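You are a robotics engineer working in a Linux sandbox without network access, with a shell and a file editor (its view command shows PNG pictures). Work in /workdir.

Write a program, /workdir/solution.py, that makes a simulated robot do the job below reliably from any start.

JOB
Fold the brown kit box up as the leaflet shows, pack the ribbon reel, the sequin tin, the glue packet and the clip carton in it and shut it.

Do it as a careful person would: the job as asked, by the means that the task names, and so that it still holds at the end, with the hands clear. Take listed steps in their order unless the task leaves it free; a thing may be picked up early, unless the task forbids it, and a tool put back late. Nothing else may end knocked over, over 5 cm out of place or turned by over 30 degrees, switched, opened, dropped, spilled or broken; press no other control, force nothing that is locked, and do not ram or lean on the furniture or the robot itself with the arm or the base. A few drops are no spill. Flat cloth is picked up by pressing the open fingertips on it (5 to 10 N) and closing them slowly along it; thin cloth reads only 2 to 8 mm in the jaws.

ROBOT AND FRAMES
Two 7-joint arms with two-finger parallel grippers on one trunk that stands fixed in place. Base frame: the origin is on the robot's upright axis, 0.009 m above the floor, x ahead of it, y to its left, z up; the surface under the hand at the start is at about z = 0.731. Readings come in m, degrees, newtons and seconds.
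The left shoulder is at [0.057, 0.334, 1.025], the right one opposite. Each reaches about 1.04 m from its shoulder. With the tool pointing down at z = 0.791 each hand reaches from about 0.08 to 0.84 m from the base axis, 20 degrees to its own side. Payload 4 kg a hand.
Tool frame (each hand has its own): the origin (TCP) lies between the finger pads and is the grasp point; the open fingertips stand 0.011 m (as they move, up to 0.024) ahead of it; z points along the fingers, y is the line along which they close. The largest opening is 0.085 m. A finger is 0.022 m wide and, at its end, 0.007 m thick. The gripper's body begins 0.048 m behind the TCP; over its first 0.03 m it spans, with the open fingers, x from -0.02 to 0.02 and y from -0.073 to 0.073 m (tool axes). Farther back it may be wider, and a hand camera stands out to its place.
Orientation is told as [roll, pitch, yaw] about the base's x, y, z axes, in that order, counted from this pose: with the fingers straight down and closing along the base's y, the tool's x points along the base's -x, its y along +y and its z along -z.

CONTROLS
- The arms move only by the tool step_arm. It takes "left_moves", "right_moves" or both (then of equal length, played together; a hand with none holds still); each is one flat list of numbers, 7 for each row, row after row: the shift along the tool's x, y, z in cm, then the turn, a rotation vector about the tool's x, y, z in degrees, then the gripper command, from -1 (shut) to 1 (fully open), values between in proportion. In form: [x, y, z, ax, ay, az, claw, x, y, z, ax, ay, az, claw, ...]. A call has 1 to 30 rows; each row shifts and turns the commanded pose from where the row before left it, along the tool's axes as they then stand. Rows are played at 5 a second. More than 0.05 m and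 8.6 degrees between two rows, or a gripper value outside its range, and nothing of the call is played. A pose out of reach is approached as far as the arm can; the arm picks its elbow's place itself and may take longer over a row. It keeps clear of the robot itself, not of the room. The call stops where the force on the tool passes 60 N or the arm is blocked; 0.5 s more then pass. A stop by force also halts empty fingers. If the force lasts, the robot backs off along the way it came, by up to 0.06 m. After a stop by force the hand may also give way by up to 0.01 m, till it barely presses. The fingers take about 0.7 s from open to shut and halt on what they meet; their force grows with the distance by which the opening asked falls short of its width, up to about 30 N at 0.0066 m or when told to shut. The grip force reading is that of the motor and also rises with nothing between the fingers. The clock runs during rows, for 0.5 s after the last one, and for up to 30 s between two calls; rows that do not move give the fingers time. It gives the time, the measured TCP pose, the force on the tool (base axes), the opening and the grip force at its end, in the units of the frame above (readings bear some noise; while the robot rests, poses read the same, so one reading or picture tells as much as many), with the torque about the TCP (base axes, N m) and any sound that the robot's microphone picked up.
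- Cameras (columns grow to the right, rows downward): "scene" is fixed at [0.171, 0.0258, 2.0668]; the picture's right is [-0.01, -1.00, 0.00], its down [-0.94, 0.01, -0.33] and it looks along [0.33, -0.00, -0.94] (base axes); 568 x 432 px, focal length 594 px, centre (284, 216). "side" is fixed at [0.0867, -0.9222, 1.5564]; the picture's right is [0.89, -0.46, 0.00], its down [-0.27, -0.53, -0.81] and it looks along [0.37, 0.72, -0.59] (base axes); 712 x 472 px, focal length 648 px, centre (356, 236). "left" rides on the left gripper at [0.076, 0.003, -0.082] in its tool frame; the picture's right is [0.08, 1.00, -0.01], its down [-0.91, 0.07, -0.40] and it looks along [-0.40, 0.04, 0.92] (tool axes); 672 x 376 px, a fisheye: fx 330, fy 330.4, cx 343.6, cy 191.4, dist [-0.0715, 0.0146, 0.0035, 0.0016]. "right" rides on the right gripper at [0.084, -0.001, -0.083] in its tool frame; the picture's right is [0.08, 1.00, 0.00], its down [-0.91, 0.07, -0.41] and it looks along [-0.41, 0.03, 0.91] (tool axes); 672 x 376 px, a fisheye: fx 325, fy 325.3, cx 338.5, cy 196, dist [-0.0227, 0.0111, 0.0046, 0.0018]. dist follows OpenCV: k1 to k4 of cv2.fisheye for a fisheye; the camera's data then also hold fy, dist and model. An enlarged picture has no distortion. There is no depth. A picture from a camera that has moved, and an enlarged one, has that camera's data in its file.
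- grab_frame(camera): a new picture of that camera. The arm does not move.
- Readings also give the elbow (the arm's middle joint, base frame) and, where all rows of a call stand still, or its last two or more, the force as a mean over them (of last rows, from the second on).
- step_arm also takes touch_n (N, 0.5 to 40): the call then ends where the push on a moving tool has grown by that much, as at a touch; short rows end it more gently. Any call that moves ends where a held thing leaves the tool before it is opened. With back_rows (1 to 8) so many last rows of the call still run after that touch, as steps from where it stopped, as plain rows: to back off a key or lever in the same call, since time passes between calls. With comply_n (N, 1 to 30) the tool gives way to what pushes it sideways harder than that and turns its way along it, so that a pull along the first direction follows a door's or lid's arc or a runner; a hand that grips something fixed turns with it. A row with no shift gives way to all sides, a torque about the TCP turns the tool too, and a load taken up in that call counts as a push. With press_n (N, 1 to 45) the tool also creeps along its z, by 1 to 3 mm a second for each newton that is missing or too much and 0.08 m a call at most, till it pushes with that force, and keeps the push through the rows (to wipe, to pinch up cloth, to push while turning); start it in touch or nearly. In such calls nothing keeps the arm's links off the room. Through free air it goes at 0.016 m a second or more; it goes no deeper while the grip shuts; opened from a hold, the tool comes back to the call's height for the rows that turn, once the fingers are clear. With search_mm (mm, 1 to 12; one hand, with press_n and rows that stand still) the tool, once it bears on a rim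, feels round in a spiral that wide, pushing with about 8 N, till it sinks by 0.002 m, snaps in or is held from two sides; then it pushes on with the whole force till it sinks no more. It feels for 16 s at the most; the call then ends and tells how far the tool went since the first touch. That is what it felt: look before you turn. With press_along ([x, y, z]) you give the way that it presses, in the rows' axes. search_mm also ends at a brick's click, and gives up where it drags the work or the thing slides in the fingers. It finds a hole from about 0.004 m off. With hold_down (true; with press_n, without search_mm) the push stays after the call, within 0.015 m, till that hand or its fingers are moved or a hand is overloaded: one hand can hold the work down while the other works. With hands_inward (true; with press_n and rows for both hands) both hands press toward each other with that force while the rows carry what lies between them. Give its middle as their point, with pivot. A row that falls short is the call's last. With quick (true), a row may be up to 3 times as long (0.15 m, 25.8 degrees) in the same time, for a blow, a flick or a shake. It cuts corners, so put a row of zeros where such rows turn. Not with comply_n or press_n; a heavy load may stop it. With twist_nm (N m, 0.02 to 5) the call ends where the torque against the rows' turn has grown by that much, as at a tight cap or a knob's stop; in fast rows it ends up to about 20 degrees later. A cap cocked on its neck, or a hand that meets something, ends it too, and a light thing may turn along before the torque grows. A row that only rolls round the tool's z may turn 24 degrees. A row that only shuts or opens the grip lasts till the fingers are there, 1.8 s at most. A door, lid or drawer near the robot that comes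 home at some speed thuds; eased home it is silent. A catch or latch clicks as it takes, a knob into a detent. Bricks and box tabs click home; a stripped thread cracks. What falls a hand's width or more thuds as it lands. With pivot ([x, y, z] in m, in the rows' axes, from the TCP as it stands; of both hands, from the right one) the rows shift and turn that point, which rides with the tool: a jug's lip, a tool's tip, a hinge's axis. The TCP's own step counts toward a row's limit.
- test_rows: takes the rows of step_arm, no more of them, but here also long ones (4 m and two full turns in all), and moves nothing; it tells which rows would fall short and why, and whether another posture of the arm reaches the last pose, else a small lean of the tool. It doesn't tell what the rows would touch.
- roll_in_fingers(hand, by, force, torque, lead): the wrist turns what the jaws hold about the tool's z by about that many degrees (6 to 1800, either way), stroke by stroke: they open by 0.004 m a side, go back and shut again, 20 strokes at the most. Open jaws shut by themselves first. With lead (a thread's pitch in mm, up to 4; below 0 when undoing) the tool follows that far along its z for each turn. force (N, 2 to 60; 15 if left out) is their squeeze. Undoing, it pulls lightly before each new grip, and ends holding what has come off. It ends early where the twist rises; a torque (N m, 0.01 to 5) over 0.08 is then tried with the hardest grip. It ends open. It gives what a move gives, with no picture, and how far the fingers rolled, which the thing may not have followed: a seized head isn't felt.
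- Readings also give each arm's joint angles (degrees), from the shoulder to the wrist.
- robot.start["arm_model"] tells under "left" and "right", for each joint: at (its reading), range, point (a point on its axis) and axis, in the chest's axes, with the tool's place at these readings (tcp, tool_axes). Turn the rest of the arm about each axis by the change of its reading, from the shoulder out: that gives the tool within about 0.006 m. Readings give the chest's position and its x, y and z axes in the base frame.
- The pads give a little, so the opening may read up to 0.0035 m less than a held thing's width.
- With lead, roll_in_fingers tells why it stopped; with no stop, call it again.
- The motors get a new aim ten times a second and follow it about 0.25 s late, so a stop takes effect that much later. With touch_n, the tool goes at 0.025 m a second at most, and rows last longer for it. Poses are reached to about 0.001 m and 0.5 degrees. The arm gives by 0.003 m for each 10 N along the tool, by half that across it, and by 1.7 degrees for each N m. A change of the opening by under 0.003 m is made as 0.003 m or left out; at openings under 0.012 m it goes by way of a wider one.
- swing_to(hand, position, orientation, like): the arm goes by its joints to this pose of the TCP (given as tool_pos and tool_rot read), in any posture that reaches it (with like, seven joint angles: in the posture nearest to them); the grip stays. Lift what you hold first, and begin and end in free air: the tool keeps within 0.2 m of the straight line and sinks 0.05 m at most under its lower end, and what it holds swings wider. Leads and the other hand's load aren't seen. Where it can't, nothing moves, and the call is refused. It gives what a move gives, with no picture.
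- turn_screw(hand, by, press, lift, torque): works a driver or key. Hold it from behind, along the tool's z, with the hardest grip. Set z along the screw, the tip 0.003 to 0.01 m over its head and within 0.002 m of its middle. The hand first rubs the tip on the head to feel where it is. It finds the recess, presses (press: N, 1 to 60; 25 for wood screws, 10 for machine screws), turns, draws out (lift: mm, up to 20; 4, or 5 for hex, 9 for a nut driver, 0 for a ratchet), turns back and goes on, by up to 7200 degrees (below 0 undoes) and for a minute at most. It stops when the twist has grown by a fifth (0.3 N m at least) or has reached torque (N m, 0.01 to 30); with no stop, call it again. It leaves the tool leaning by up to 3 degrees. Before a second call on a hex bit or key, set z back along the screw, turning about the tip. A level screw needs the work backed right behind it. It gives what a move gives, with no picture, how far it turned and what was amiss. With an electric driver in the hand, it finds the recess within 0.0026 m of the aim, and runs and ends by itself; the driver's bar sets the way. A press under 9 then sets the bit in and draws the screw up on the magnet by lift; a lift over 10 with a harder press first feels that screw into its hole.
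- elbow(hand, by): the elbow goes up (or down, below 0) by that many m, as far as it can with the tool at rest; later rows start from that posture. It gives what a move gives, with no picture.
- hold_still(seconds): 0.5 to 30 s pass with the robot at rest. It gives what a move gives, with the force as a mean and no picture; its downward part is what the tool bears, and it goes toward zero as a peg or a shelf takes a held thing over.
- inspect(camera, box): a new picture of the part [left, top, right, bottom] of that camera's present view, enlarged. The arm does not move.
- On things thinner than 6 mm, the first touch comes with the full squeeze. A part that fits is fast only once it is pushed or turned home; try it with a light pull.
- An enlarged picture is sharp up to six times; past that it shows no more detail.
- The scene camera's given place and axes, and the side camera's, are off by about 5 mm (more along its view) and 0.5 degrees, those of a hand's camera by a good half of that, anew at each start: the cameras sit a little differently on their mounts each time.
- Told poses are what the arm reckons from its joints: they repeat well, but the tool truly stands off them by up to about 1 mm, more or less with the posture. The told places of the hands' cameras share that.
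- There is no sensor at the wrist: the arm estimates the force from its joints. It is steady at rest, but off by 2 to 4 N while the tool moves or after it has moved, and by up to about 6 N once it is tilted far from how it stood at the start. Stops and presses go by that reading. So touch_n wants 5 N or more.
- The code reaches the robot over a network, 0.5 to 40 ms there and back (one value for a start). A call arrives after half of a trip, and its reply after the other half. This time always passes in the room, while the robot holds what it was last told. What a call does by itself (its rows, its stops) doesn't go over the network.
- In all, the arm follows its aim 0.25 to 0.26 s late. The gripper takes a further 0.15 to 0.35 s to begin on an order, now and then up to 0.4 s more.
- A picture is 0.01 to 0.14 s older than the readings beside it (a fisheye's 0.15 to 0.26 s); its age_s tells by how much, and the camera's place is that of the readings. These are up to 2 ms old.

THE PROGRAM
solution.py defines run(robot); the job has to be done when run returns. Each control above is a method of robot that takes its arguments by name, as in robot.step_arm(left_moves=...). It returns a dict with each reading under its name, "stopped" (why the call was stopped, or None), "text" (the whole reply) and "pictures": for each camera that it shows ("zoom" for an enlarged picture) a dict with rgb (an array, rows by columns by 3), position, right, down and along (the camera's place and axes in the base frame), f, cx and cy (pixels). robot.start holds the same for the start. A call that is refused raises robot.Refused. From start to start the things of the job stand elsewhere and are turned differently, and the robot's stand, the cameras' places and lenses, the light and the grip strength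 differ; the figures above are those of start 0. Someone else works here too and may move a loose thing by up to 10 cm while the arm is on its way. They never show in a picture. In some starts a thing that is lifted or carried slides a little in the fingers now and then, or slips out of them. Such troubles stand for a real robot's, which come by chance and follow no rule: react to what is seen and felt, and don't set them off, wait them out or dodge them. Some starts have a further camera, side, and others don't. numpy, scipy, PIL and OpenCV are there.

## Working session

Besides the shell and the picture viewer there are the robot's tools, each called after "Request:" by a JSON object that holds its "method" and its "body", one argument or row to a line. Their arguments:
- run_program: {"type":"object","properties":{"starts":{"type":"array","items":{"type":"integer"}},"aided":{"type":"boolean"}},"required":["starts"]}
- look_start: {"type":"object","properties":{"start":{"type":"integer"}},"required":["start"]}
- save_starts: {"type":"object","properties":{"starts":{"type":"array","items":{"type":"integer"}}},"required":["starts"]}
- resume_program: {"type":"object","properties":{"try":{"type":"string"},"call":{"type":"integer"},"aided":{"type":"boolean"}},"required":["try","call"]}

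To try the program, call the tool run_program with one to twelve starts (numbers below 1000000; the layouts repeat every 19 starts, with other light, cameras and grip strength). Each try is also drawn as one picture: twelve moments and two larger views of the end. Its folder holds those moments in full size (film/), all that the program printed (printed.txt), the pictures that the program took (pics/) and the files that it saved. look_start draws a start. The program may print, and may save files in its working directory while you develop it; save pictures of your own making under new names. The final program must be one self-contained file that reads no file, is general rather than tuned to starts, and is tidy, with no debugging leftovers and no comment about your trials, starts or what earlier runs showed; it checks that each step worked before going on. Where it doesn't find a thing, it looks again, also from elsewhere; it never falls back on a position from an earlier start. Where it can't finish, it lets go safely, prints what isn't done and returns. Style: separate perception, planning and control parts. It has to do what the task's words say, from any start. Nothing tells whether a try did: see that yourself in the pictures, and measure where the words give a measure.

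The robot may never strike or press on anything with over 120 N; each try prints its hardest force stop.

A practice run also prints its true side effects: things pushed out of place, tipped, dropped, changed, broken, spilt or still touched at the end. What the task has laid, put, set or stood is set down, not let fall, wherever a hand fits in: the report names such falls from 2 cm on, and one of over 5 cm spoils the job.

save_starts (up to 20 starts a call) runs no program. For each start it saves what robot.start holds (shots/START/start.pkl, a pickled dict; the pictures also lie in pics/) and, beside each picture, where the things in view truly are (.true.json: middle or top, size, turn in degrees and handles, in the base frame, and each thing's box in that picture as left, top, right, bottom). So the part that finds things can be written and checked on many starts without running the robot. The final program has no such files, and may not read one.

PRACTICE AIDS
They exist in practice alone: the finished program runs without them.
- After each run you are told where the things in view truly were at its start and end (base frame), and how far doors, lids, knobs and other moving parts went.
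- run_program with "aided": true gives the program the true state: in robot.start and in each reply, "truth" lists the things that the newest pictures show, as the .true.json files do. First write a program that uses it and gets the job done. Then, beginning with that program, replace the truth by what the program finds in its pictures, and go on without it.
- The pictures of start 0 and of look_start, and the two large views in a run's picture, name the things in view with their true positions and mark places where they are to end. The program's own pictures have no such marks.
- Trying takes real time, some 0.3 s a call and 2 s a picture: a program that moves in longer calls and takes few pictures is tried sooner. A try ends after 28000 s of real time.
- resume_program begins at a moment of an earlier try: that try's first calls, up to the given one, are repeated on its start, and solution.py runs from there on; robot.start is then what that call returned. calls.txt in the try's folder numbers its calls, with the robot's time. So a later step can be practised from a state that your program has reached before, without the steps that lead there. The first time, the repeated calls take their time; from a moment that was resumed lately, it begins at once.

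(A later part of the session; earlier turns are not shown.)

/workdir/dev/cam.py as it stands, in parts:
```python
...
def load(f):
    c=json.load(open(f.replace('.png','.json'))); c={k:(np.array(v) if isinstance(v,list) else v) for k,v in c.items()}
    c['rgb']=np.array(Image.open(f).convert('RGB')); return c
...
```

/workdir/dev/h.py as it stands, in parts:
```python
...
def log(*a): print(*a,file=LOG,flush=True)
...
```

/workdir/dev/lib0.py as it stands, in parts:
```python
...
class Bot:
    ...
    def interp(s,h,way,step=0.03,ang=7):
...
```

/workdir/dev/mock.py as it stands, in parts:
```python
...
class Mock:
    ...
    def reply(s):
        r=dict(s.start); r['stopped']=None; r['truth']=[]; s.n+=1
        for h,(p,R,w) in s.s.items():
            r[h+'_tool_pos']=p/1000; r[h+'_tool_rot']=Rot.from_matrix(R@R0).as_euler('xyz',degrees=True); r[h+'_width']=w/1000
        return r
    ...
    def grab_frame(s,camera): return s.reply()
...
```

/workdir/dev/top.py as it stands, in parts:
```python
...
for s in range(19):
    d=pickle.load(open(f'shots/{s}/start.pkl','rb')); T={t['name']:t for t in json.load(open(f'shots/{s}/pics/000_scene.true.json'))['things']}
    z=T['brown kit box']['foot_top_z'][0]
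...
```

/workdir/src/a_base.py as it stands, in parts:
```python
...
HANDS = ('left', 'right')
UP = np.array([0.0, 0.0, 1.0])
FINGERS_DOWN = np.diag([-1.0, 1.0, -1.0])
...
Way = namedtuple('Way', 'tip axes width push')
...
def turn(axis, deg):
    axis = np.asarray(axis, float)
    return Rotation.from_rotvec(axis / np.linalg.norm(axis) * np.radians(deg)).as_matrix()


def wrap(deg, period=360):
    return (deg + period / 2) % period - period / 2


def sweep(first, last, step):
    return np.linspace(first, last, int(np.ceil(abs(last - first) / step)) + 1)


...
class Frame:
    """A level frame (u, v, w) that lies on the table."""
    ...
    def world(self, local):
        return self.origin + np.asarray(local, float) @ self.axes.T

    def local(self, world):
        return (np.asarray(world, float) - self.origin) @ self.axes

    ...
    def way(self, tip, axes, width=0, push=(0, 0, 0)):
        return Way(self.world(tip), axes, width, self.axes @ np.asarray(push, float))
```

View /workdir/pics/a.png

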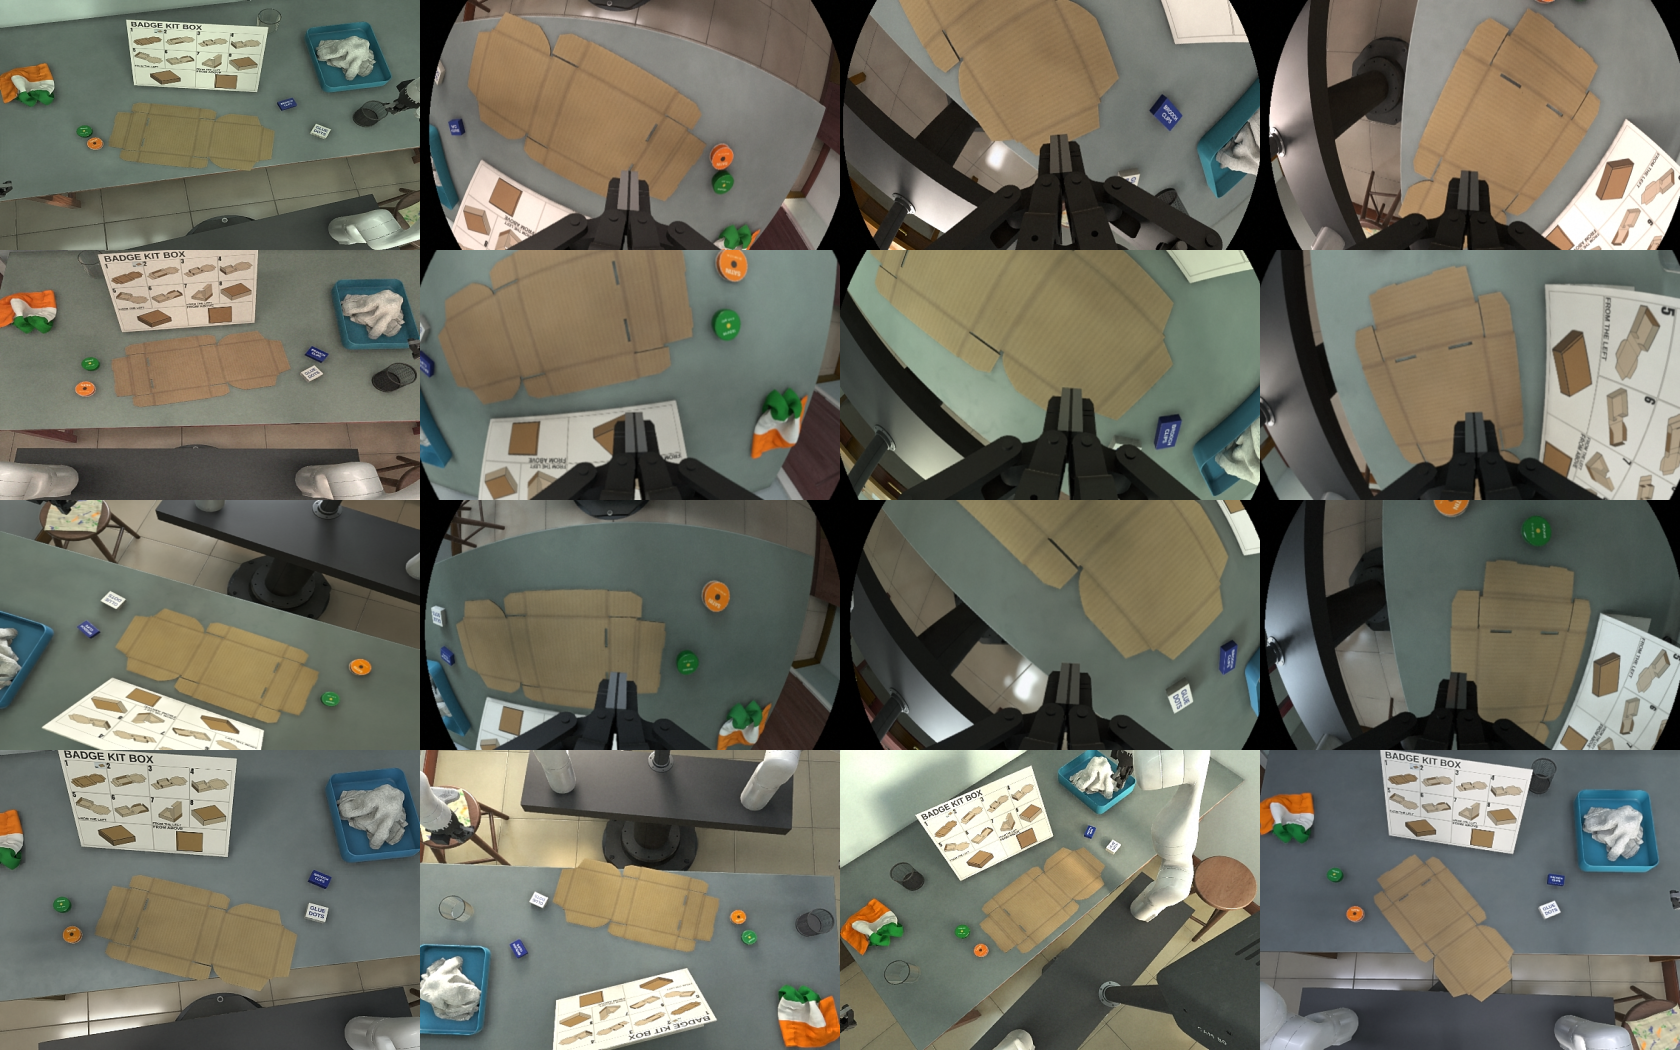

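```bash
cd /workdir && cat > src/b_box.py <<'E'
# ------------------------------------------------------------------------ the box and the hands
# The box's frame: origin under the middle of its base, u away from the robot, v toward the front wall.

CARD = 3.0
Panel = namedtuple('Panel', 'parent hinge outward outline')


def mirrored(half):
    return half + [(-u, v) for u, v in reversed(half)]


PANELS = {
    'base': Panel(None, (0, 0), (0, 1), mirrored([(81.5, -86.5), (81.5, 86.5)])),
    'front wall': Panel('base', (0, 86.5), (0, 1), mirrored([(82, 86.5), (82, 134.5)])),
    'wall top': Panel('front wall', (0, 134.5), (0, 1), mirrored([(78.5, 134.5), (78.5, 141)])),
    'inner wall': Panel('wall top', (0, 141), (0, 1),
                        mirrored([(78.5, 141), (75.5, 187), (62, 187), (61, 190), (29, 190), (28, 187)])),
    'back wall': Panel('base', (0, -86.5), (0, -1), mirrored([(81.5, -86.5), (81.5, -134.5)])),
    'lid': Panel('back wall', (0, -134.5), (0, -1), mirrored([(77, -134.5), (77, -296.7)])),
    'flap': Panel('lid', (0, -296.7), (0, -1), mirrored([(71.5, -296.7), (59.5, -335)])),
}
for _end, _s in (('near', -1), ('far', 1)):
    for _name, _parent, _hinge, _outward, _outline in (
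            ('side', 'base', (81.5, 0), (1, 0), [(81.5, -82.5), (128.8, -82.5), (128.8, 82.5), (81.5, 82.5)]),
            ('front ear', _end + ' side', (81.5, 82.5), (0, 1),
             [(84.5, 82.5), (126.7, 82.5), (126.7, 122.5), (116.5, 142.5), (84.5, 142.5)]),
            ('back ear', _end + ' side', (81.5, -82.5), (0, -1),
             [(84.5, -82.5), (126.7, -82.5), (126.7, -116.5), (116.5, -136.5), (84.5, -136.5)]),
            ('wing', 'lid', (76.5, 0), (1, 0),
             [(76.5, -138.5), (85, -141), (91, -145), (99, -153), (108.5, -166.5), (116.3, -182.5), (116.3, -272),
              (76.5, -288.4)])):
        PANELS[f'{_end} {_name}'] = Panel(_parent, *(np.multiply(part, [_s, 1]) for part in (_hinge, _outward, _outline)))


def folded(name, points, angles):
    """Where points of a panel of the flat blank come to lie when the creases stand at these angles."""
    points = np.asarray(points, float)
    while name:
        panel = PANELS[name]
        if angles.get(name):
            hinge = np.array([*panel.hinge, CARD / 2])
            points = hinge + (points - hinge) @ turn(np.cross([*panel.outward, 0], UP), angles[name]).T
        name = panel.parent
    return points


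def rim(outline, spacing=4):
    """Points along an outline, and the outward direction at each."""
    corners = np.array([(u, v, 0) for u, v in outline], float)
    following = np.roll(corners, -1, axis=0)
    sense = np.sign(np.cross(corners, following)[:, 2].sum())
    points, outward = [], []
    for start, end in zip(corners, following):
        length = np.linalg.norm(end - start)
        count = max(1, round(length / spacing))
        points += [start + (end - start) * (k + 0.5) / count for k in range(count)]
        outward += [sense * np.cross(end - start, UP) / length] * count
    return np.array(points), np.array(outward)


RIMS = {name: rim(panel.outline) for name, panel in PANELS.items()}


def tip_length(width):
    """How far the fingertips stand ahead of the TCP at this opening."""
    return -32.94 + np.sqrt(57.15 ** 2 - (width / 2 - 4.9) ** 2)


def hand_state(reading, hand):
    """A hand as a reading of the robot gives it, as a waypoint."""
    axes = Rotation.from_euler('xyz', reading[hand + '_tool_rot'], degrees=True).as_matrix() @ FINGERS_DOWN
    width = float(np.clip(1000 * reading[hand + '_width'], 0, 85))
    tip = 1000 * np.array(reading[hand + '_tool_pos']) + axes[:, 2] * tip_length(width)
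    return Way(tip, axes, width, -np.array(reading[hand + '_wrist_force']))


def clearance(way, points):
    """Roughly how far points are from a hand that stands at a waypoint; below 0 inside it."""
    x, y, z = np.moveaxis((points - way.tip) @ way.axes, -1, 0)
    half = way.width / 2
    across = np.interp(-z, [0, 6, 34, 75, 105, 110], [half + 7, half + 13, half + 16, 63 + half / 4, 63 + half / 4, 47])
    behind = np.interp(-z, [34, 40, 90, 95], [11, 20, 20, 47])
    ahead = np.interp(-z, [34, 40, 85, 90, 140, 145], [11, 20, 20, 104, 104, 47])
    between = np.minimum(half - np.abs(y), z + 45)
    return np.max([z, np.abs(y) - across, x - ahead, -x - behind, between], axis=0)


E
cat > src/c_sight.py <<'E'
# ======================================================================== perception

TABLE_GUESS = 738.0

# The colour of a thing, as weights on the logarithms of red, green and blue, and how much it outdoes its ground in that.
Kind = namedtuple('Kind', 'colour contrast round')
KINDS = {
    'ribbon reel': Kind((1, -0.5, -0.5), 0.30, True),
    'sequin tin': Kind((-0.7, 1, -0.3), 0.30, True),
    'glue packet': Kind((0.2, 0.3, 0.5), 0.15, False),
    'clip carton': Kind((-0.2, -0.8, 1), 0.30, False),
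}
# A thing as seen from above; yaw is the direction of its length.
Thing = namedtuple('Thing', 'middle yaw length width')
# A straight border on the table: the points p with (p - point) @ inward > 0 are on its free side.
Border = namedtuple('Border', 'point inward half_length')


def sample(image, pixels):
    """An image's values at these (column, row) places; NaN outside it."""
    places = pixels.astype(np.float32)
    return cv2.remap(image, places[..., 0], places[..., 1], cv2.INTER_LINEAR, borderValue=(np.nan,) * 4)


def hue(rgb):
    """Two numbers for a colour that don't change with its brightness."""
    logs = np.log(rgb + 6)
    return np.stack([logs[..., 0] - logs[..., 2], logs[..., 1] - (logs[..., 0] + logs[..., 2]) / 2], axis=-1)


def level_grid(middle, reach, z, cell):
    """A square of level points, x along its rows and y along its columns."""
    steps = np.arange(-round(reach / cell), round(reach / cell) + 1) * cell
    return np.stack(np.broadcast_arrays(middle[0] + steps[:, None], middle[1] + steps, float(z)), axis=-1)


class View:
    """One picture, with its camera and with the hands that may hide part of it."""

    def __init__(self, reply, camera, mount):
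        self.camera, self.mount = camera, mount
        self.lens = reply['pictures'][camera]
        self.rgb = np.asarray(self.lens['rgb'], np.float32)
        self.hands = [hand_state(reply, hand) for hand in HANDS]

    def placement(self):
        """The camera's place and axes, set right by the shift and turn of its mount."""
        axes = np.column_stack([self.lens[key] for key in ('right', 'down', 'along')])
        place = 1000 * np.asarray(self.lens['position']) + axes @ self.mount[:3]
        return place, axes @ Rotation.from_rotvec(self.mount[3:], degrees=True).as_matrix()

    def project(self, points):
        place, axes = self.placement()
        rays = (points - place) @ axes
        if self.lens.get('model') == 'fisheye':
            off_axis = np.hypot(rays[..., 0], rays[..., 1]) + 1e-9
            angle = np.arctan2(off_axis, rays[..., 2])
            scale = angle * np.polyval([*self.lens['dist'][::-1], 1], angle ** 2) / off_axis
        else:
            scale = 1 / np.maximum(rays[..., 2], 1)
        focal = [self.lens['f'], self.lens.get('fy', self.lens['f'])]
        return rays[..., :2] * scale[..., None] * focal + [self.lens['cx'] - 0.5, self.lens['cy'] - 0.5]

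    def colours(self, points):
        return sample(self.rgb, self.project(points))

    def hidden(self, points):
        place = self.placement()[0]
        lines = place + np.linspace(0.12, 1, 70)[:, None, None] * (points - place)
        away = np.linalg.norm(lines - place, axis=-1) > 45
        return np.any([(clearance(hand, lines) < 4) & away for hand in self.hands], axis=(0, 1))

    def silhouette(self, frame, angles):
        """The points of the box that lie on its outline in this picture: panel, flat place and outward direction."""
        cover, found = np.zeros(self.rgb.shape[:2], np.float32), []
        for name, (points, outward) in RIMS.items():
            under, over, beyond, along = self.project(frame.world(folded(
                name, [points, points + CARD * UP, points + outward, points + np.cross(UP, outward)], angles)))
            normal = (along - under) @ [[0, 1], [-1, 0]]
            normal *= (np.sign(np.sum(normal * (beyond - under), axis=1)) / np.linalg.norm(normal, axis=1))[:, None]
            upper = np.sum(normal * (over - under), axis=1, keepdims=True) > 0
            outline = np.where(upper, over, under)
            cv2.fillPoly(cover, [np.round(np.clip(outline, -5000, 5000) * 16).astype(np.int32)], 1, shift=4)
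            found.append((np.full(len(points), name), points + CARD * UP * upper, normal, outline))
        names, points, normals, pixels = map(np.concatenate, zip(*found))
        free = sample(cover, pixels + np.array([2.0, 4.0, 6.0])[:, None, None] * normals).max(axis=0) < 0.3
        for name in set(names[free]):
            mine = free & (names == name)
            free[mine] = ~self.hidden(frame.world(folded(name, points[mine], angles)))
        return names[free], points[free], normals[free], pixels[free]

    def card_edges(self, frame, angles, card, reach):
        """Where card meets its ground within reach of the box's outline; NaN where it doesn't."""
        names, points, normals, pixels = self.silhouette(frame, angles)
        if not len(names):
            return names, points, normals, np.zeros(0)
        span = int(reach * self.lens['f'] / (self.placement()[0][2] - frame.origin[2])) + 6
        offsets = np.arange(-span, span + 0.1, 0.5)
        profiles = sample(self.rgb, pixels[:, None] + offsets[:, None] * normals[:, None])
        like = ndimage.uniform_filter1d(np.nan_to_num(likeness(profiles, card)), 5, axis=1)
        fall = -ndimage.gaussian_filter1d(profiles[..., 0] - profiles[..., 2], 2, axis=1, order=1)
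        rank = np.where((like[:, :-12] > 0) & (like[:, 12:] < 0), np.nan_to_num(fall[:, 6:-6]), 0)
        best = rank.argmax(axis=1) + 6
        near = best[:, None] + np.arange(-3, 4)
        weights = np.maximum(np.take_along_axis(fall, near, axis=1), 1e-3) ** 2
        offset = np.where(rank.max(axis=1) > 0.5, np.sum(weights * offsets[near], axis=1) / weights.sum(axis=1), np.nan)
        return names, points, normals, np.sum(pixels * normals, axis=1) + offset


def likeness(rgb, card):
    """From 1 for the card's hue down to -1 for quite another."""
    return np.clip(2 - np.linalg.norm(hue(rgb) - card, axis=-1) / 0.17, -1, 1)


class Sight:
    """Keeps track of where the box is and how its creases stand, and finds the other things."""

    def __init__(self, robot):
        self.robot = robot
        self.frame = Frame(480, 60, TABLE_GUESS, 0)
        self.angles = dict.fromkeys(PANELS, 0.0)
        self.mounts = {camera: np.zeros(6) for camera in ('scene', *HANDS)}
        self.card = {}

    def view(self, camera):
        return View(self.robot.grab_frame(camera=camera), camera, self.mounts[camera])

    def learn_card(self, view):
        """Take the card's hue in this camera from the flat blank."""
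        colours = view.colours(self.frame.world(level_grid((0, -20), 65, CARD, 3) * [1, 3, 1]))
        self.card[view.camera] = np.median(hue(colours[colours[..., 0] > 0.6 * np.nanmedian(colours[..., 0])]), axis=0)

    def find_blank(self, view):
        """Search a view of the whole table for the flat blank."""
        hues = hue(view.colours(level_grid((480, 0), 300, TABLE_GUESS, 4))).reshape(-1, 2)
        low, high = np.nanpercentile(hues[:, 0], [80, 96])
        self.card[view.camera] = np.median(hues[(hues[:, 0] >= low) & (hues[:, 0] <= high)], axis=0)
        self.search(view, 320, 180)
        self.learn_card(view)
        return self.fit([view], reaches=(14, 7, 4)) > 0.5

    def search(self, view, reach, swing):
        """Move the frame to where, within reach and swing, the box's shadow covers card best."""
        cell, size, z = 4.0, 380, self.frame.origin[2] + CARD
        like = np.nan_to_num(likeness(view.colours(level_grid(self.frame.origin, size + reach, z, cell)), self.card[view.camera]))
        eye, best = view.placement()[0], (-np.inf, None)
        for yaw in self.frame.yaw + sweep(-swing, swing, 3):
            shadow = np.zeros((2 * round(size / cell) + 1,) * 2, np.float32)
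            for name, panel in PANELS.items():
                corners = Frame(*self.frame.origin, yaw).world(folded(name, [(*p, CARD) for p in panel.outline], self.angles))
                cast = eye + (corners - eye) * (z - eye[2]) / (corners[:, 2:] - eye[2]) - self.frame.origin
                cv2.fillPoly(shadow, [np.round((cast[:, 1::-1] + size) / cell).astype(np.int32)], 1)
            template = 2 * shadow - cv2.dilate(shadow, np.ones((9, 9))) - 0.7 * cv2.erode(shadow, np.ones((9, 9)))
            _, score, _, (column, row) = cv2.minMaxLoc(cv2.matchTemplate(like.astype(np.float32), template, cv2.TM_CCORR))
            if score > best[0]:
                best = score, Frame(*(self.frame.origin + [row * cell - reach, column * cell - reach, 0]), wrap(yaw))
        self.frame = best[1]

    def fit(self, views, creases=(), mounts=False, reaches=(9, 4, 2)):
        """Fit the frame, the angles of these creases and, if asked, the cameras' mounts to the box's outline.

        Gives the share of the outline that is then seen where it should be.
        """
        cameras = sorted({view.camera for view in views}) if mounts else []
        z = self.frame.origin[2]
        first = np.concatenate([[*self.frame.origin[:2], self.frame.yaw], [self.angles[name] for name in creases],
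                                *(self.mounts[camera] for camera in cameras)])
        leeway = np.array([10, 10, 4] + [20] * len(creases) + [1.5, 1.5, 2, 0.15, 0.15, 0.15] * len(cameras))

        def misfit(values, edges):
            self.frame = Frame(*values[:2], z, values[2])
            self.angles.update(zip(creases, values[3:]))
            for camera, mount in zip(cameras, values[3 + len(creases):].reshape(-1, 6)):
                self.mounts[camera][:] = mount
            errors = []
            for view, (names, points, normals, seen) in zip(views, edges):
                points = points.copy()
                for name in set(names):
                    points[names == name] = folded(name, points[names == name], self.angles)
                errors.append(np.sum(view.project(self.frame.world(points)) * normals, axis=1) - seen)
            return np.concatenate(errors)

        values = first
        for reach in reaches:
            edges = [view.card_edges(self.frame, self.angles, self.card[view.camera], reach) for view in views]
            values = optimize.least_squares(
                lambda trial: np.append(np.nan_to_num(misfit(trial, edges)), (trial - first) / leeway),
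                values, x_scale=leeway, loss='cauchy', f_scale=reach / 3, ftol=1e-4).x
        errors = misfit(values, edges)
        return np.sum(np.abs(errors) < 2) / max(len(errors), 30)


E
cat > dev/t1.py <<'E'
import pickle,glob,time,sys
exec(''.join(open('src/'+f).read() for f in('a_base.py','b_box.py','c_sight.py')))
from PIL import Image
PV={'front wall':(0,86.5),'back wall':(0,-86.5),'right side':(-81.5,0),'left side':(81.5,0),'lid':(0,-134.5),'lid flap':(0,-296.7),'right lid wing':(-76.5,-216.5),'left lid wing':(76.5,-216.5),'wall top':(0,135)}
def truth(T):
    A=[(0,0)];B=[T['brown kit box']['centre'][:2]]
    for k,m in PV.items():
        if 'brown kit box '+k in T: A.append(m);B.append(T['brown kit box '+k]['pivot'][:2])
    A=np.array(A)@[1,1j];B=np.array(B)*1000@[1,1j]
    r=((B-B.mean())*np.conj(A-A.mean())).sum(); r/=abs(r); o=B.mean()-r*A.mean()
    b=T['brown kit box']; return np.array([o.real,o.imag,(sum(b['foot_top_z'])+b['centre'][2])/3*1000-1.5,np.degrees(np.angle(r))])
def draw(S,v,reach=2):
    im=v.rgb.astype(np.uint8).copy(); n,p,N,px=v.silhouette(S.frame,S.angles); e=v.card_edges(S.frame,S.angles,S.card[v.camera],reach)[3]-np.sum(px*N,1)
    for q,x in zip(px,e): cv2.circle(im,tuple(np.round(q).astype(int).tolist()),1,(0,0,255) if np.isnan(x) else (0,255,0) if abs(x)<2 else (255,0,0),-1)
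    return im,e
if __name__=='__main__':
  np.set_printoptions(precision=1,suppress=True,linewidth=200); ims=[]
  for d in sorted(glob.glob('runs/045_*')):
    R=pickle.load(open(d+'/shots.pkl','rb')); T={}
    for c,r in R: T.update({t['name']:t for t in r['truth']})
    t=truth(T); S=Sight(None); V=[View(r,c,S.mounts[c]) for c,r in R]; t0=time.time()
    ok=S.find_blank(V[0]); err=lambda: np.r_[S.frame.origin[:2]-t[:2],S.frame.yaw-t[3]]
    o=f'{d[-2:]} {T["brown kit box"]["size"]} {ok} {err()} {time.time()-t0:.1f}s'; t0=time.time()
    S.frame=Frame(*S.frame.origin[:2],t[2],S.frame.yaw)
    for v in V[3:5]: S.learn_card(v)
    q=S.fit([V[0]]+V[3:],mounts=True,reaches=(25,12,5,2))
    print(o,'| BA %.2f'%q,err(),f'{time.time()-t0:.1f}s',S.mounts['left'],S.mounts['right'],[round(float(np.nanmedian(abs(draw(S,v)[1]))),2) for v in V[3:]])
    ims.append(draw(S,V[-1])[0])
  Image.fromarray(np.vstack([np.hstack(ims[i:i+2]) for i in(2,4)])).save('pics/a.png')
E
python3 dev/t1.py
```

```text
Traceback (most recent call last):
  File "/workdir/dev/t1.py", line 21, in <module>
    t=truth(T); S=Sight(None); V=[View(r,c,S.mounts[c]) for c,r in R]; t0=time.time()
                                  ~~~~^^^^^^^^^^^^^^^^^
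  File "<string>", line 203, in __init__
  File "<string>", line 143, in hand_state
KeyError: 'left_tool_rot'
```

```bash
cd /workdir && python3 - <<'E'
s=open('src/c_sight.py').read()
s=s.replace('''    def __init__(self, reply, camera, mount):
        self.camera, self.mount = camera, mount
        self.lens = reply['pictures'][camera]
        self.rgb = np.asarray(self.lens['rgb'], np.float32)
        self.hands = [hand_state(reply, hand) for hand in HANDS]
''','''    def __init__(self, camera, lens, mount, hands):
        self.camera, self.lens, self.mount, self.hands = camera, lens, mount, hands
        self.rgb = np.asarray(lens['rgb'], np.float32)
''')
s=s.replace('''    def __init__(self, robot):
        self.robot = robot
        self.frame = Frame(480''','''    def __init__(self):
        self.frame = Frame(480''')
s=s.replace('''    def view(self, camera):
        return View(self.robot.grab_frame(camera=camera), camera, self.mounts[camera])
''','''    def view(self, camera, reply, reading):
        return View(camera, reply['pictures'][camera], self.mounts[camera], [hand_state(reading, hand) for hand in HANDS])
''')
open('src/c_sight.py','w').write(s)
s=open('dev/t1.py').read()
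s=s.replace("S=Sight(None); V=[View(r,c,S.mounts[c]) for c,r in R]","S=Sight(); H=pickle.load(open(d+'/hist.pkl','rb')); V=[S.view(c,r,H[max(i-1,0)//2][2]) for i,(c,r) in enumerate(R)]")
open('dev/t1.py','w').write(s)
E
python3 dev/t1.py
```

```text
20 [0.163, 0.173, 0.003] True [-8.4 -2.5  0.5] 0.5s | BA 0.91 [ 0.5 -2.1  0.3] 0.3s [-1.5 -0.6  1.4  0.  -0.  -0.5] [ 0.1 -0.3  1.7  0.  -0.2 -0.1] [0.09, 0.06]
21 [0.163, 0.173, 0.003] True [ 0.3 -6.1 -0.4] 0.4s | BA 0.94 [-0.8 -1.2 -0.1] 0.3s [-0.2 -5.   5.8 -0.1 -0.1  0. ] [ 0.1  0.2  8.7 -0.  -0.3 -0. ] [0.08, 0.08]
24 [0.163, 0.173, 0.003] True [ 0.7 -1.8  0.5] 0.4s | BA 0.96 [-0.2 -0.1  0.3] 0.6s [ 2.4  0.6 -0.3  0.2  0.3 -0.4] [ 2.   1.6  6.6 -0.1 -0.2 -0.1] [0.08, 0.07, 0.11, 0.41, 0.44, 0.11]
27 [0.163, 0.173, 0.003] True [ 1.1 -3.2 -0.2] 0.4s | BA 0.80 [-0.3 -1.3  0. ] 0.6s [-0.3  0.9  3.7 -0.2 -0.1 -0.2] [-2.5 -1.7  2.2 -0.2  0.2  0.1] [0.11, 0.08, 0.37, 0.9, 0.41, 0.43]
29 [0.163, 0.173, 0.003] True [ 6.5  6.7 -0. ] 0.4s | BA 0.99 [ 0.2 -0.4  0.2] 0.6s [ 0.4  0.   0.3 -0.   0.3  0.1] [ 0.5  0.4  0.1 -0.3  0.2 -0.2] [0.1, 0.12, 0.13, 0.15, 0.1, 0.37]
32 [0.163, 0.173, 0.003] True [0.9 0.3 0.3] 0.4s | BA 1.00 [-0.3 -1.1 -0.1] 0.2s [ 0.1  0.2 -0.8 -0.   0.  -0.1] [ 1.9  0.2  0.5  0.3 -0.4  0.1] [0.09, 0.07]
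33 [0.163, 0.173, 0.003] True [ 6.5  3.3 -0.1] 0.4s | BA 0.99 [-0.1  0.6 -0. ] 0.6s [ 0.1  0.5 -1.3 -0.2 -0.4  0.4] [-1.4  1.   2.5 -0.2 -0.3  0. ] [0.13, 0.08, 0.12, 0.41, 0.14, 0.37]
37 [0.163, 0.173, 0.003] True [ 2.7 -0.5 -0.1] 0.4s | BA 0.90 [-1.9 -1.1 -0.1] 0.3s [ 2.9 -1.3  8.2 -0.1 -0.1  0.4] [-0.5  0.4  2.3  0.2 -0.2 -0.1] [0.06, 0.07]
```

View /workdir/pics/a.png

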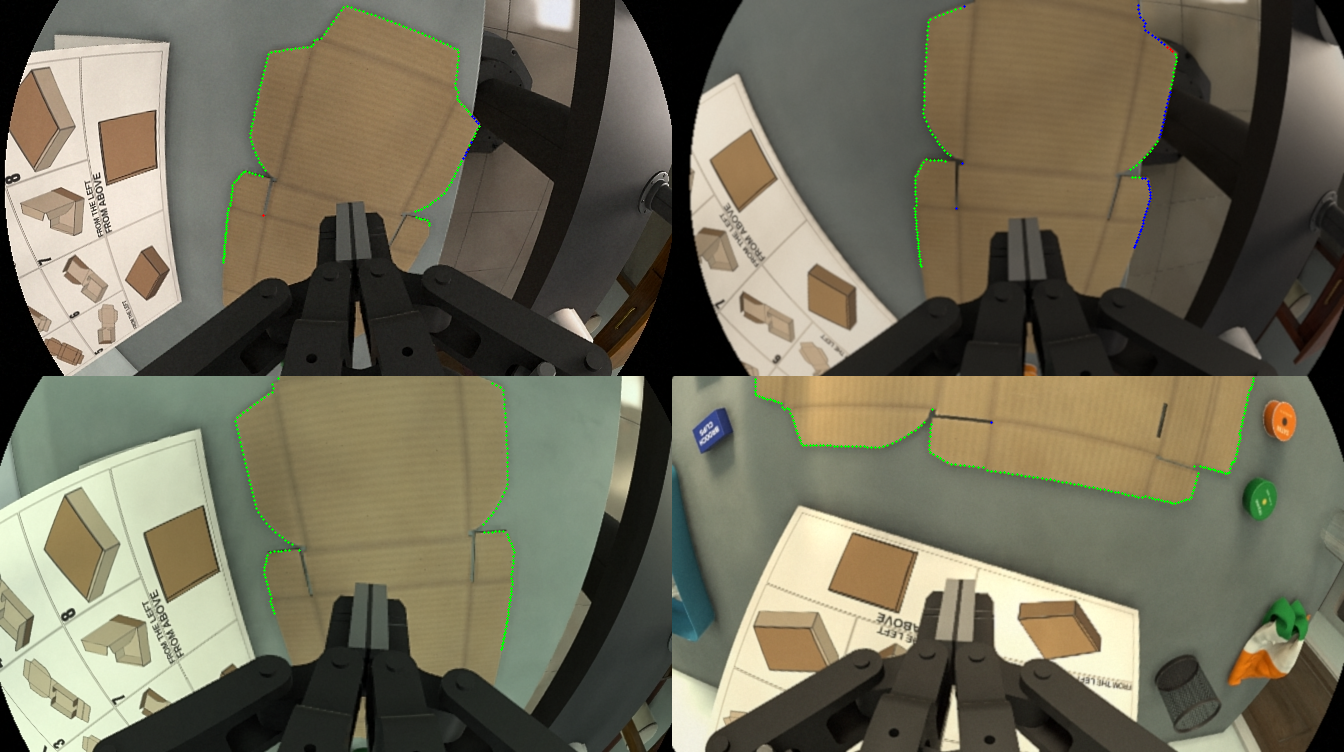

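```bash
cd /workdir && sed -i 's/\[1.5, 1.5, 2, 0.15, 0.15, 0.15\]/[2, 2, 5, 0.3, 0.3, 0.3]/' src/c_sight.py && python3 - <<'E'
s=open('src/c_sight.py').read().rstrip('\n')+'\n'
s+='''
    def borders(self, view):
        """The table's near edge and the leaflet's foot."""
        around = np.concatenate([points + 14 * outward for points, outward in RIMS.values()])
        colours = view.colours(self.frame.world(around)[None])
        table = np.median(colours[likeness(colours, self.card[view.camera]) < -0.5], axis=0)
        steps, best = np.arange(-420, 421, 3.0), {-1: (0.1, None), 1: (0.1, None)}
        for yaw in sweep(-36, 36, 1):
            line = Frame(*self.frame.world([0, -70, 0]), yaw)
            points = line.world(np.stack(np.broadcast_arrays(steps[:, None], np.arange(-520, 521, 10), 0), axis=-1))
            colours = view.colours(points)
            lighter = np.log((colours[..., 2] + 6) / (table[2] + 6))
            foreign = np.minimum(np.hypot(np.linalg.norm(hue(colours) - hue(table), axis=-1), 0.4 * lighter) / 0.3, 1)
            foreign[np.all(np.abs(self.frame.local(points)[..., :2] + [0, 72]) < [135, 270], axis=-1)] = 0.5
            for side, feature, length in ((-1, foreign, 1000), (1, np.clip(lighter / 0.7, 0, 1), 420)):
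                strips = ndimage.uniform_filter1d(np.nan_to_num(feature), length // 10, axis=1, mode='constant')
                rise = ndimage.correlate1d(strips, side * np.repeat([-1, 1], 5) / 5, axis=0) * (side * steps > 20)[:, None]
                if rise.max() > best[side][0]:
                    point = points[np.unravel_index(rise.argmax(), rise.shape)]
                    best[side] = rise.max(), Border(point, -side * line.axes[:, 0], length / 2)
        return best[-1][1], best[1][1]

    def find_thing(self, view, name, near, reach, cell):
        """The best match for a thing within reach of a place, or None."""
        kind, z = KINDS[name], near[2]
        points = level_grid(near, reach, z, cell)
        shade = np.log(view.colours(points) + 6) @ kind.colour
        seen = np.isfinite(shade)
        if not seen.any():
            return None
        shade = ndimage.gaussian_filter(np.where(seen, shade, np.nanmax(shade)), 0.6)
        best = kind.contrast, None
        for level in np.arange(np.percentile(shade, 20), shade.max(), 0.04):
            for contour in cv2.findContours((shade > level).astype(np.uint8), cv2.RETR_LIST, cv2.CHAIN_APPROX_SIMPLE)[0]:
                hull = cv2.convexHull(contour)[:, 0, ::-1].astype(np.float32)
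                middle, sides, yaw = cv2.minAreaRect(hull)
                width, length = (np.sort(sides) + 0.7) * cell
                fill = cv2.contourArea(hull) / max(np.prod(sides), 1)
                if not (36 < width and length < min(70, 1.35 * width) and 0.7 < fill < 0.88 if kind.round else
                        15 < width < 58 and 38 < length < 76 and fill > 0.84):
                    continue
                border, outward = rim(hull, 1)
                inner, outer = (ndimage.map_coordinates(shade, (border + step * outward)[:, :2].T, order=1, mode='nearest')
                                for step in np.array([-1, 1]) * (1 + 1.2 / cell) + 0.4)
                score = np.percentile(inner - outer, 25)
                if score > best[0]:
                    best = score, Thing(points[0, 0] + [*np.multiply(middle, cell), 0],
                                        wrap(yaw + 90 * (sides[1] > sides[0]), 180), length, width)
        self.score = best[0]
        return best[1]


'''
open('src/c_sight.py','w').write(s)
E
cat > dev/t2.py <<'E'
exec(open('dev/t1.py').read().split("if __name__")[0])
np.set_printoptions(precision=1,suppress=True,linewidth=200); ims=[]
def cases():
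    for d in sorted(glob.glob('runs/045_*')):
        R=pickle.load(open(d+'/shots.pkl','rb')); T={}
        for c,r in R: T.update({t['name']:t for t in r['truth']})
        yield d[-2:],R[0][1],pickle.load(open(d+'/hist.pkl','rb'))[0][2],T
    for s in range(19):
        r=pickle.load(open(f'shots/{s}/start.pkl','rb')); T={}
        for f in glob.glob(f'shots/{s}/pics/*.true.json'): T.update({t['name']:t for t in __import__('json').load(open(f))['things']})
        yield str(s),r,r,T
LAY={}
for n,r,rd,T in cases():
    t=truth(T); S=Sight(); v=S.view('scene',r,rd); ok=S.find_blank(v); t0=time.time()
    o=f'{n} {ok} {np.r_[S.frame.origin[:2]-t[:2],S.frame.yaw-t[3]]}'
    B=S.borders(v); G=level_grid((500,0),600,S.frame.origin[2],4); im=np.nan_to_num(v.colours(G)).astype(np.uint8); px=lambda p: tuple(np.round((p-G[0,0])[1::-1]/4).astype(int).tolist())
    for b in B:
        if b: a=np.cross(UP,b.inward)*b.half_length; cv2.line(im,px(b.point-a),px(b.point+a),(255,0,0))
    for k in KINDS:
        th=S.find_thing(v,k,np.array([500,0,S.frame.origin[2]+16]),600,2.0)
        if th: cv2.circle(im,px(th.middle),10,(255,0,255))
        o+=f' | {k[:4]} '+(f"{np.linalg.norm(th.middle[:2]-np.array(T[k]['centre'][:2])*1000):.0f} s{S.score:.2f}" if th else 'none')
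    print(o,'%.1fs'%(time.time()-t0)); im=np.ascontiguousarray(im[::-1,::-1][55:245]); cv2.putText(im,n,(3,185),0,.7,(255,255,0),2); ims.append(im)
    d=np.r_[t[:2]-S.frame.origin[:2],0]; LAY[n]=(t,[tuple(b._replace(point=b.point+d)) if b else None for b in B],{k:T[k] for k in KINDS})
pickle.dump(LAY,open('dev/lay.pkl','wb'))
ims+=[ims[0]*0]*3
Image.fromarray(np.vstack([np.hstack(ims[i:i+6]) for i in range(0,30,6)])).save('pics/a.png')
E
python3 dev/t2.py
```

```text
20 True [-8.4 -2.5  0.5] | ribb 11 s0.72 | sequ 13 s0.63 | glue 4 s0.61 | clip 8 s0.66 0.8s
21 True [ 0.3 -6.1 -0.4] | ribb 6 s0.65 | sequ 6 s0.70 | glue 8 s0.78 | clip 8 s0.63 0.7s
24 True [ 0.7 -1.8  0.5] | ribb 4 s0.61 | sequ 4 s0.56 | glue 5 s0.59 | clip 3 s0.46 0.8s
27 True [ 1.1 -3.2 -0.2] | ribb 4 s0.68 | sequ 6 s0.42 | glue 2 s0.67 | clip 1 s0.56 0.8s
29 True [ 6.5  6.7 -0. ] | ribb 7 s0.55 | sequ 7 s0.65 | glue 11 s0.68 | clip 13 s0.62 0.8s
32 True [0.9 0.3 0.3] | ribb 3 s0.64 | sequ 4 s0.59 | glue 2 s0.48 | clip 3 s0.57 0.8s
33 True [ 6.5  3.3 -0.1] | ribb 8 s0.83 | sequ 7 s0.50 | glue 7 s0.75 | clip 9 s0.45 0.7s
37 True [ 2.7 -0.5 -0.1] | ribb 4 s0.66 | sequ 5 s0.64 | glue 4 s0.77 | clip 4 s0.51 0.7s
0 True [-8.6 10.6  0.6] | ribb none | sequ 10 s0.46 | glue 14 s0.56 | clip none 0.7s
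1 True [0.1 7.4 0.1] | ribb 6 s0.64 | sequ 6 s0.59 | glue 10 s0.64 | clip 12 s0.56 0.8s
2 True [5.5 2.1 0.3] | ribb 1 s0.58 | sequ 4 s0.53 | glue 8 s0.70 | clip 7 s0.49 0.9s
3 True [-5.1 -1.8  0.1] | ribb 7 s0.64 | sequ 12 s0.49 | glue 3 s0.71 | clip none 0.7s
4 True [ 0.1 -9.8  0.5] | ribb 15 s0.63 | sequ 15 s0.70 | glue none | clip none 0.7s
5 True [ 4.7 -7.1  0.5] | ribb 10 s0.47 | sequ 8 s0.38 | glue none | clip 9 s0.43 0.8s
6 True [-5.8 -7.  -0.2] | ribb none | sequ none | glue 8 s0.58 | clip none 0.8s
7 True [-2.3 -5.4  0. ] | ribb 2 s0.52 | sequ 3 s0.57 | glue 7 s0.56 | clip 4 s0.51 0.8s
8 True [ 8.2  8.9 -0.7] | ribb 16 s0.56 | sequ 14 s0.46 | glue 9 s0.61 | clip 10 s0.52 0.8s
9 True [-7.2 17.5  0.7] | ribb 18 s0.62 | sequ 21 s0.58 | glue 21 s0.67 | clip none 0.7s
10 True [-13.9  -2.6   0.2] | ribb 15 s0.61 | sequ 17 s0.63 | glue 13 s0.64 | clip 15 s0.65 0.7s
11 True [ 11.2 -11.    0.4] | ribb 15 s0.47 | sequ 16 s0.33 | glue 14 s0.86 | clip 15 s0.40 0.8s
12 True [-2.7  2.9  0. ] | ribb 3 s0.76 | sequ none | glue 5 s0.69 | clip 10 s0.58 0.8s
13 True [ 0.3 -1.9  0.4] | ribb 1 s0.66 | sequ 2 s0.49 | glue 3 s0.67 | clip none 0.7s
14 True [ 6.  -1.4  0.2] | ribb none | sequ 6 s0.35 | glue 6 s0.79 | clip 8 s0.40 0.7s
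15 True [-13.7   2.8  -0.1] | ribb 13 s0.56 | sequ 12 s0.45 | glue 15 s0.71 | clip 13 s0.32 0.7s
16 True [-12.3   1.1  -0.3] | ribb none | sequ 11 s0.31 | glue 16 s0.59 | clip 16 s0.48 0.7s
17 True [ -4.7 -13.7   0.1] | ribb 14 s0.61 | sequ 12 s0.50 | glue 14 s0.50 | clip 12 s0.62 0.7s
18 True [-0.2 -5.1  0.1] | ribb 6 s0.65 | sequ 8 s0.61 | glue 4 s0.68 | clip 1 s0.54 0.7s
```

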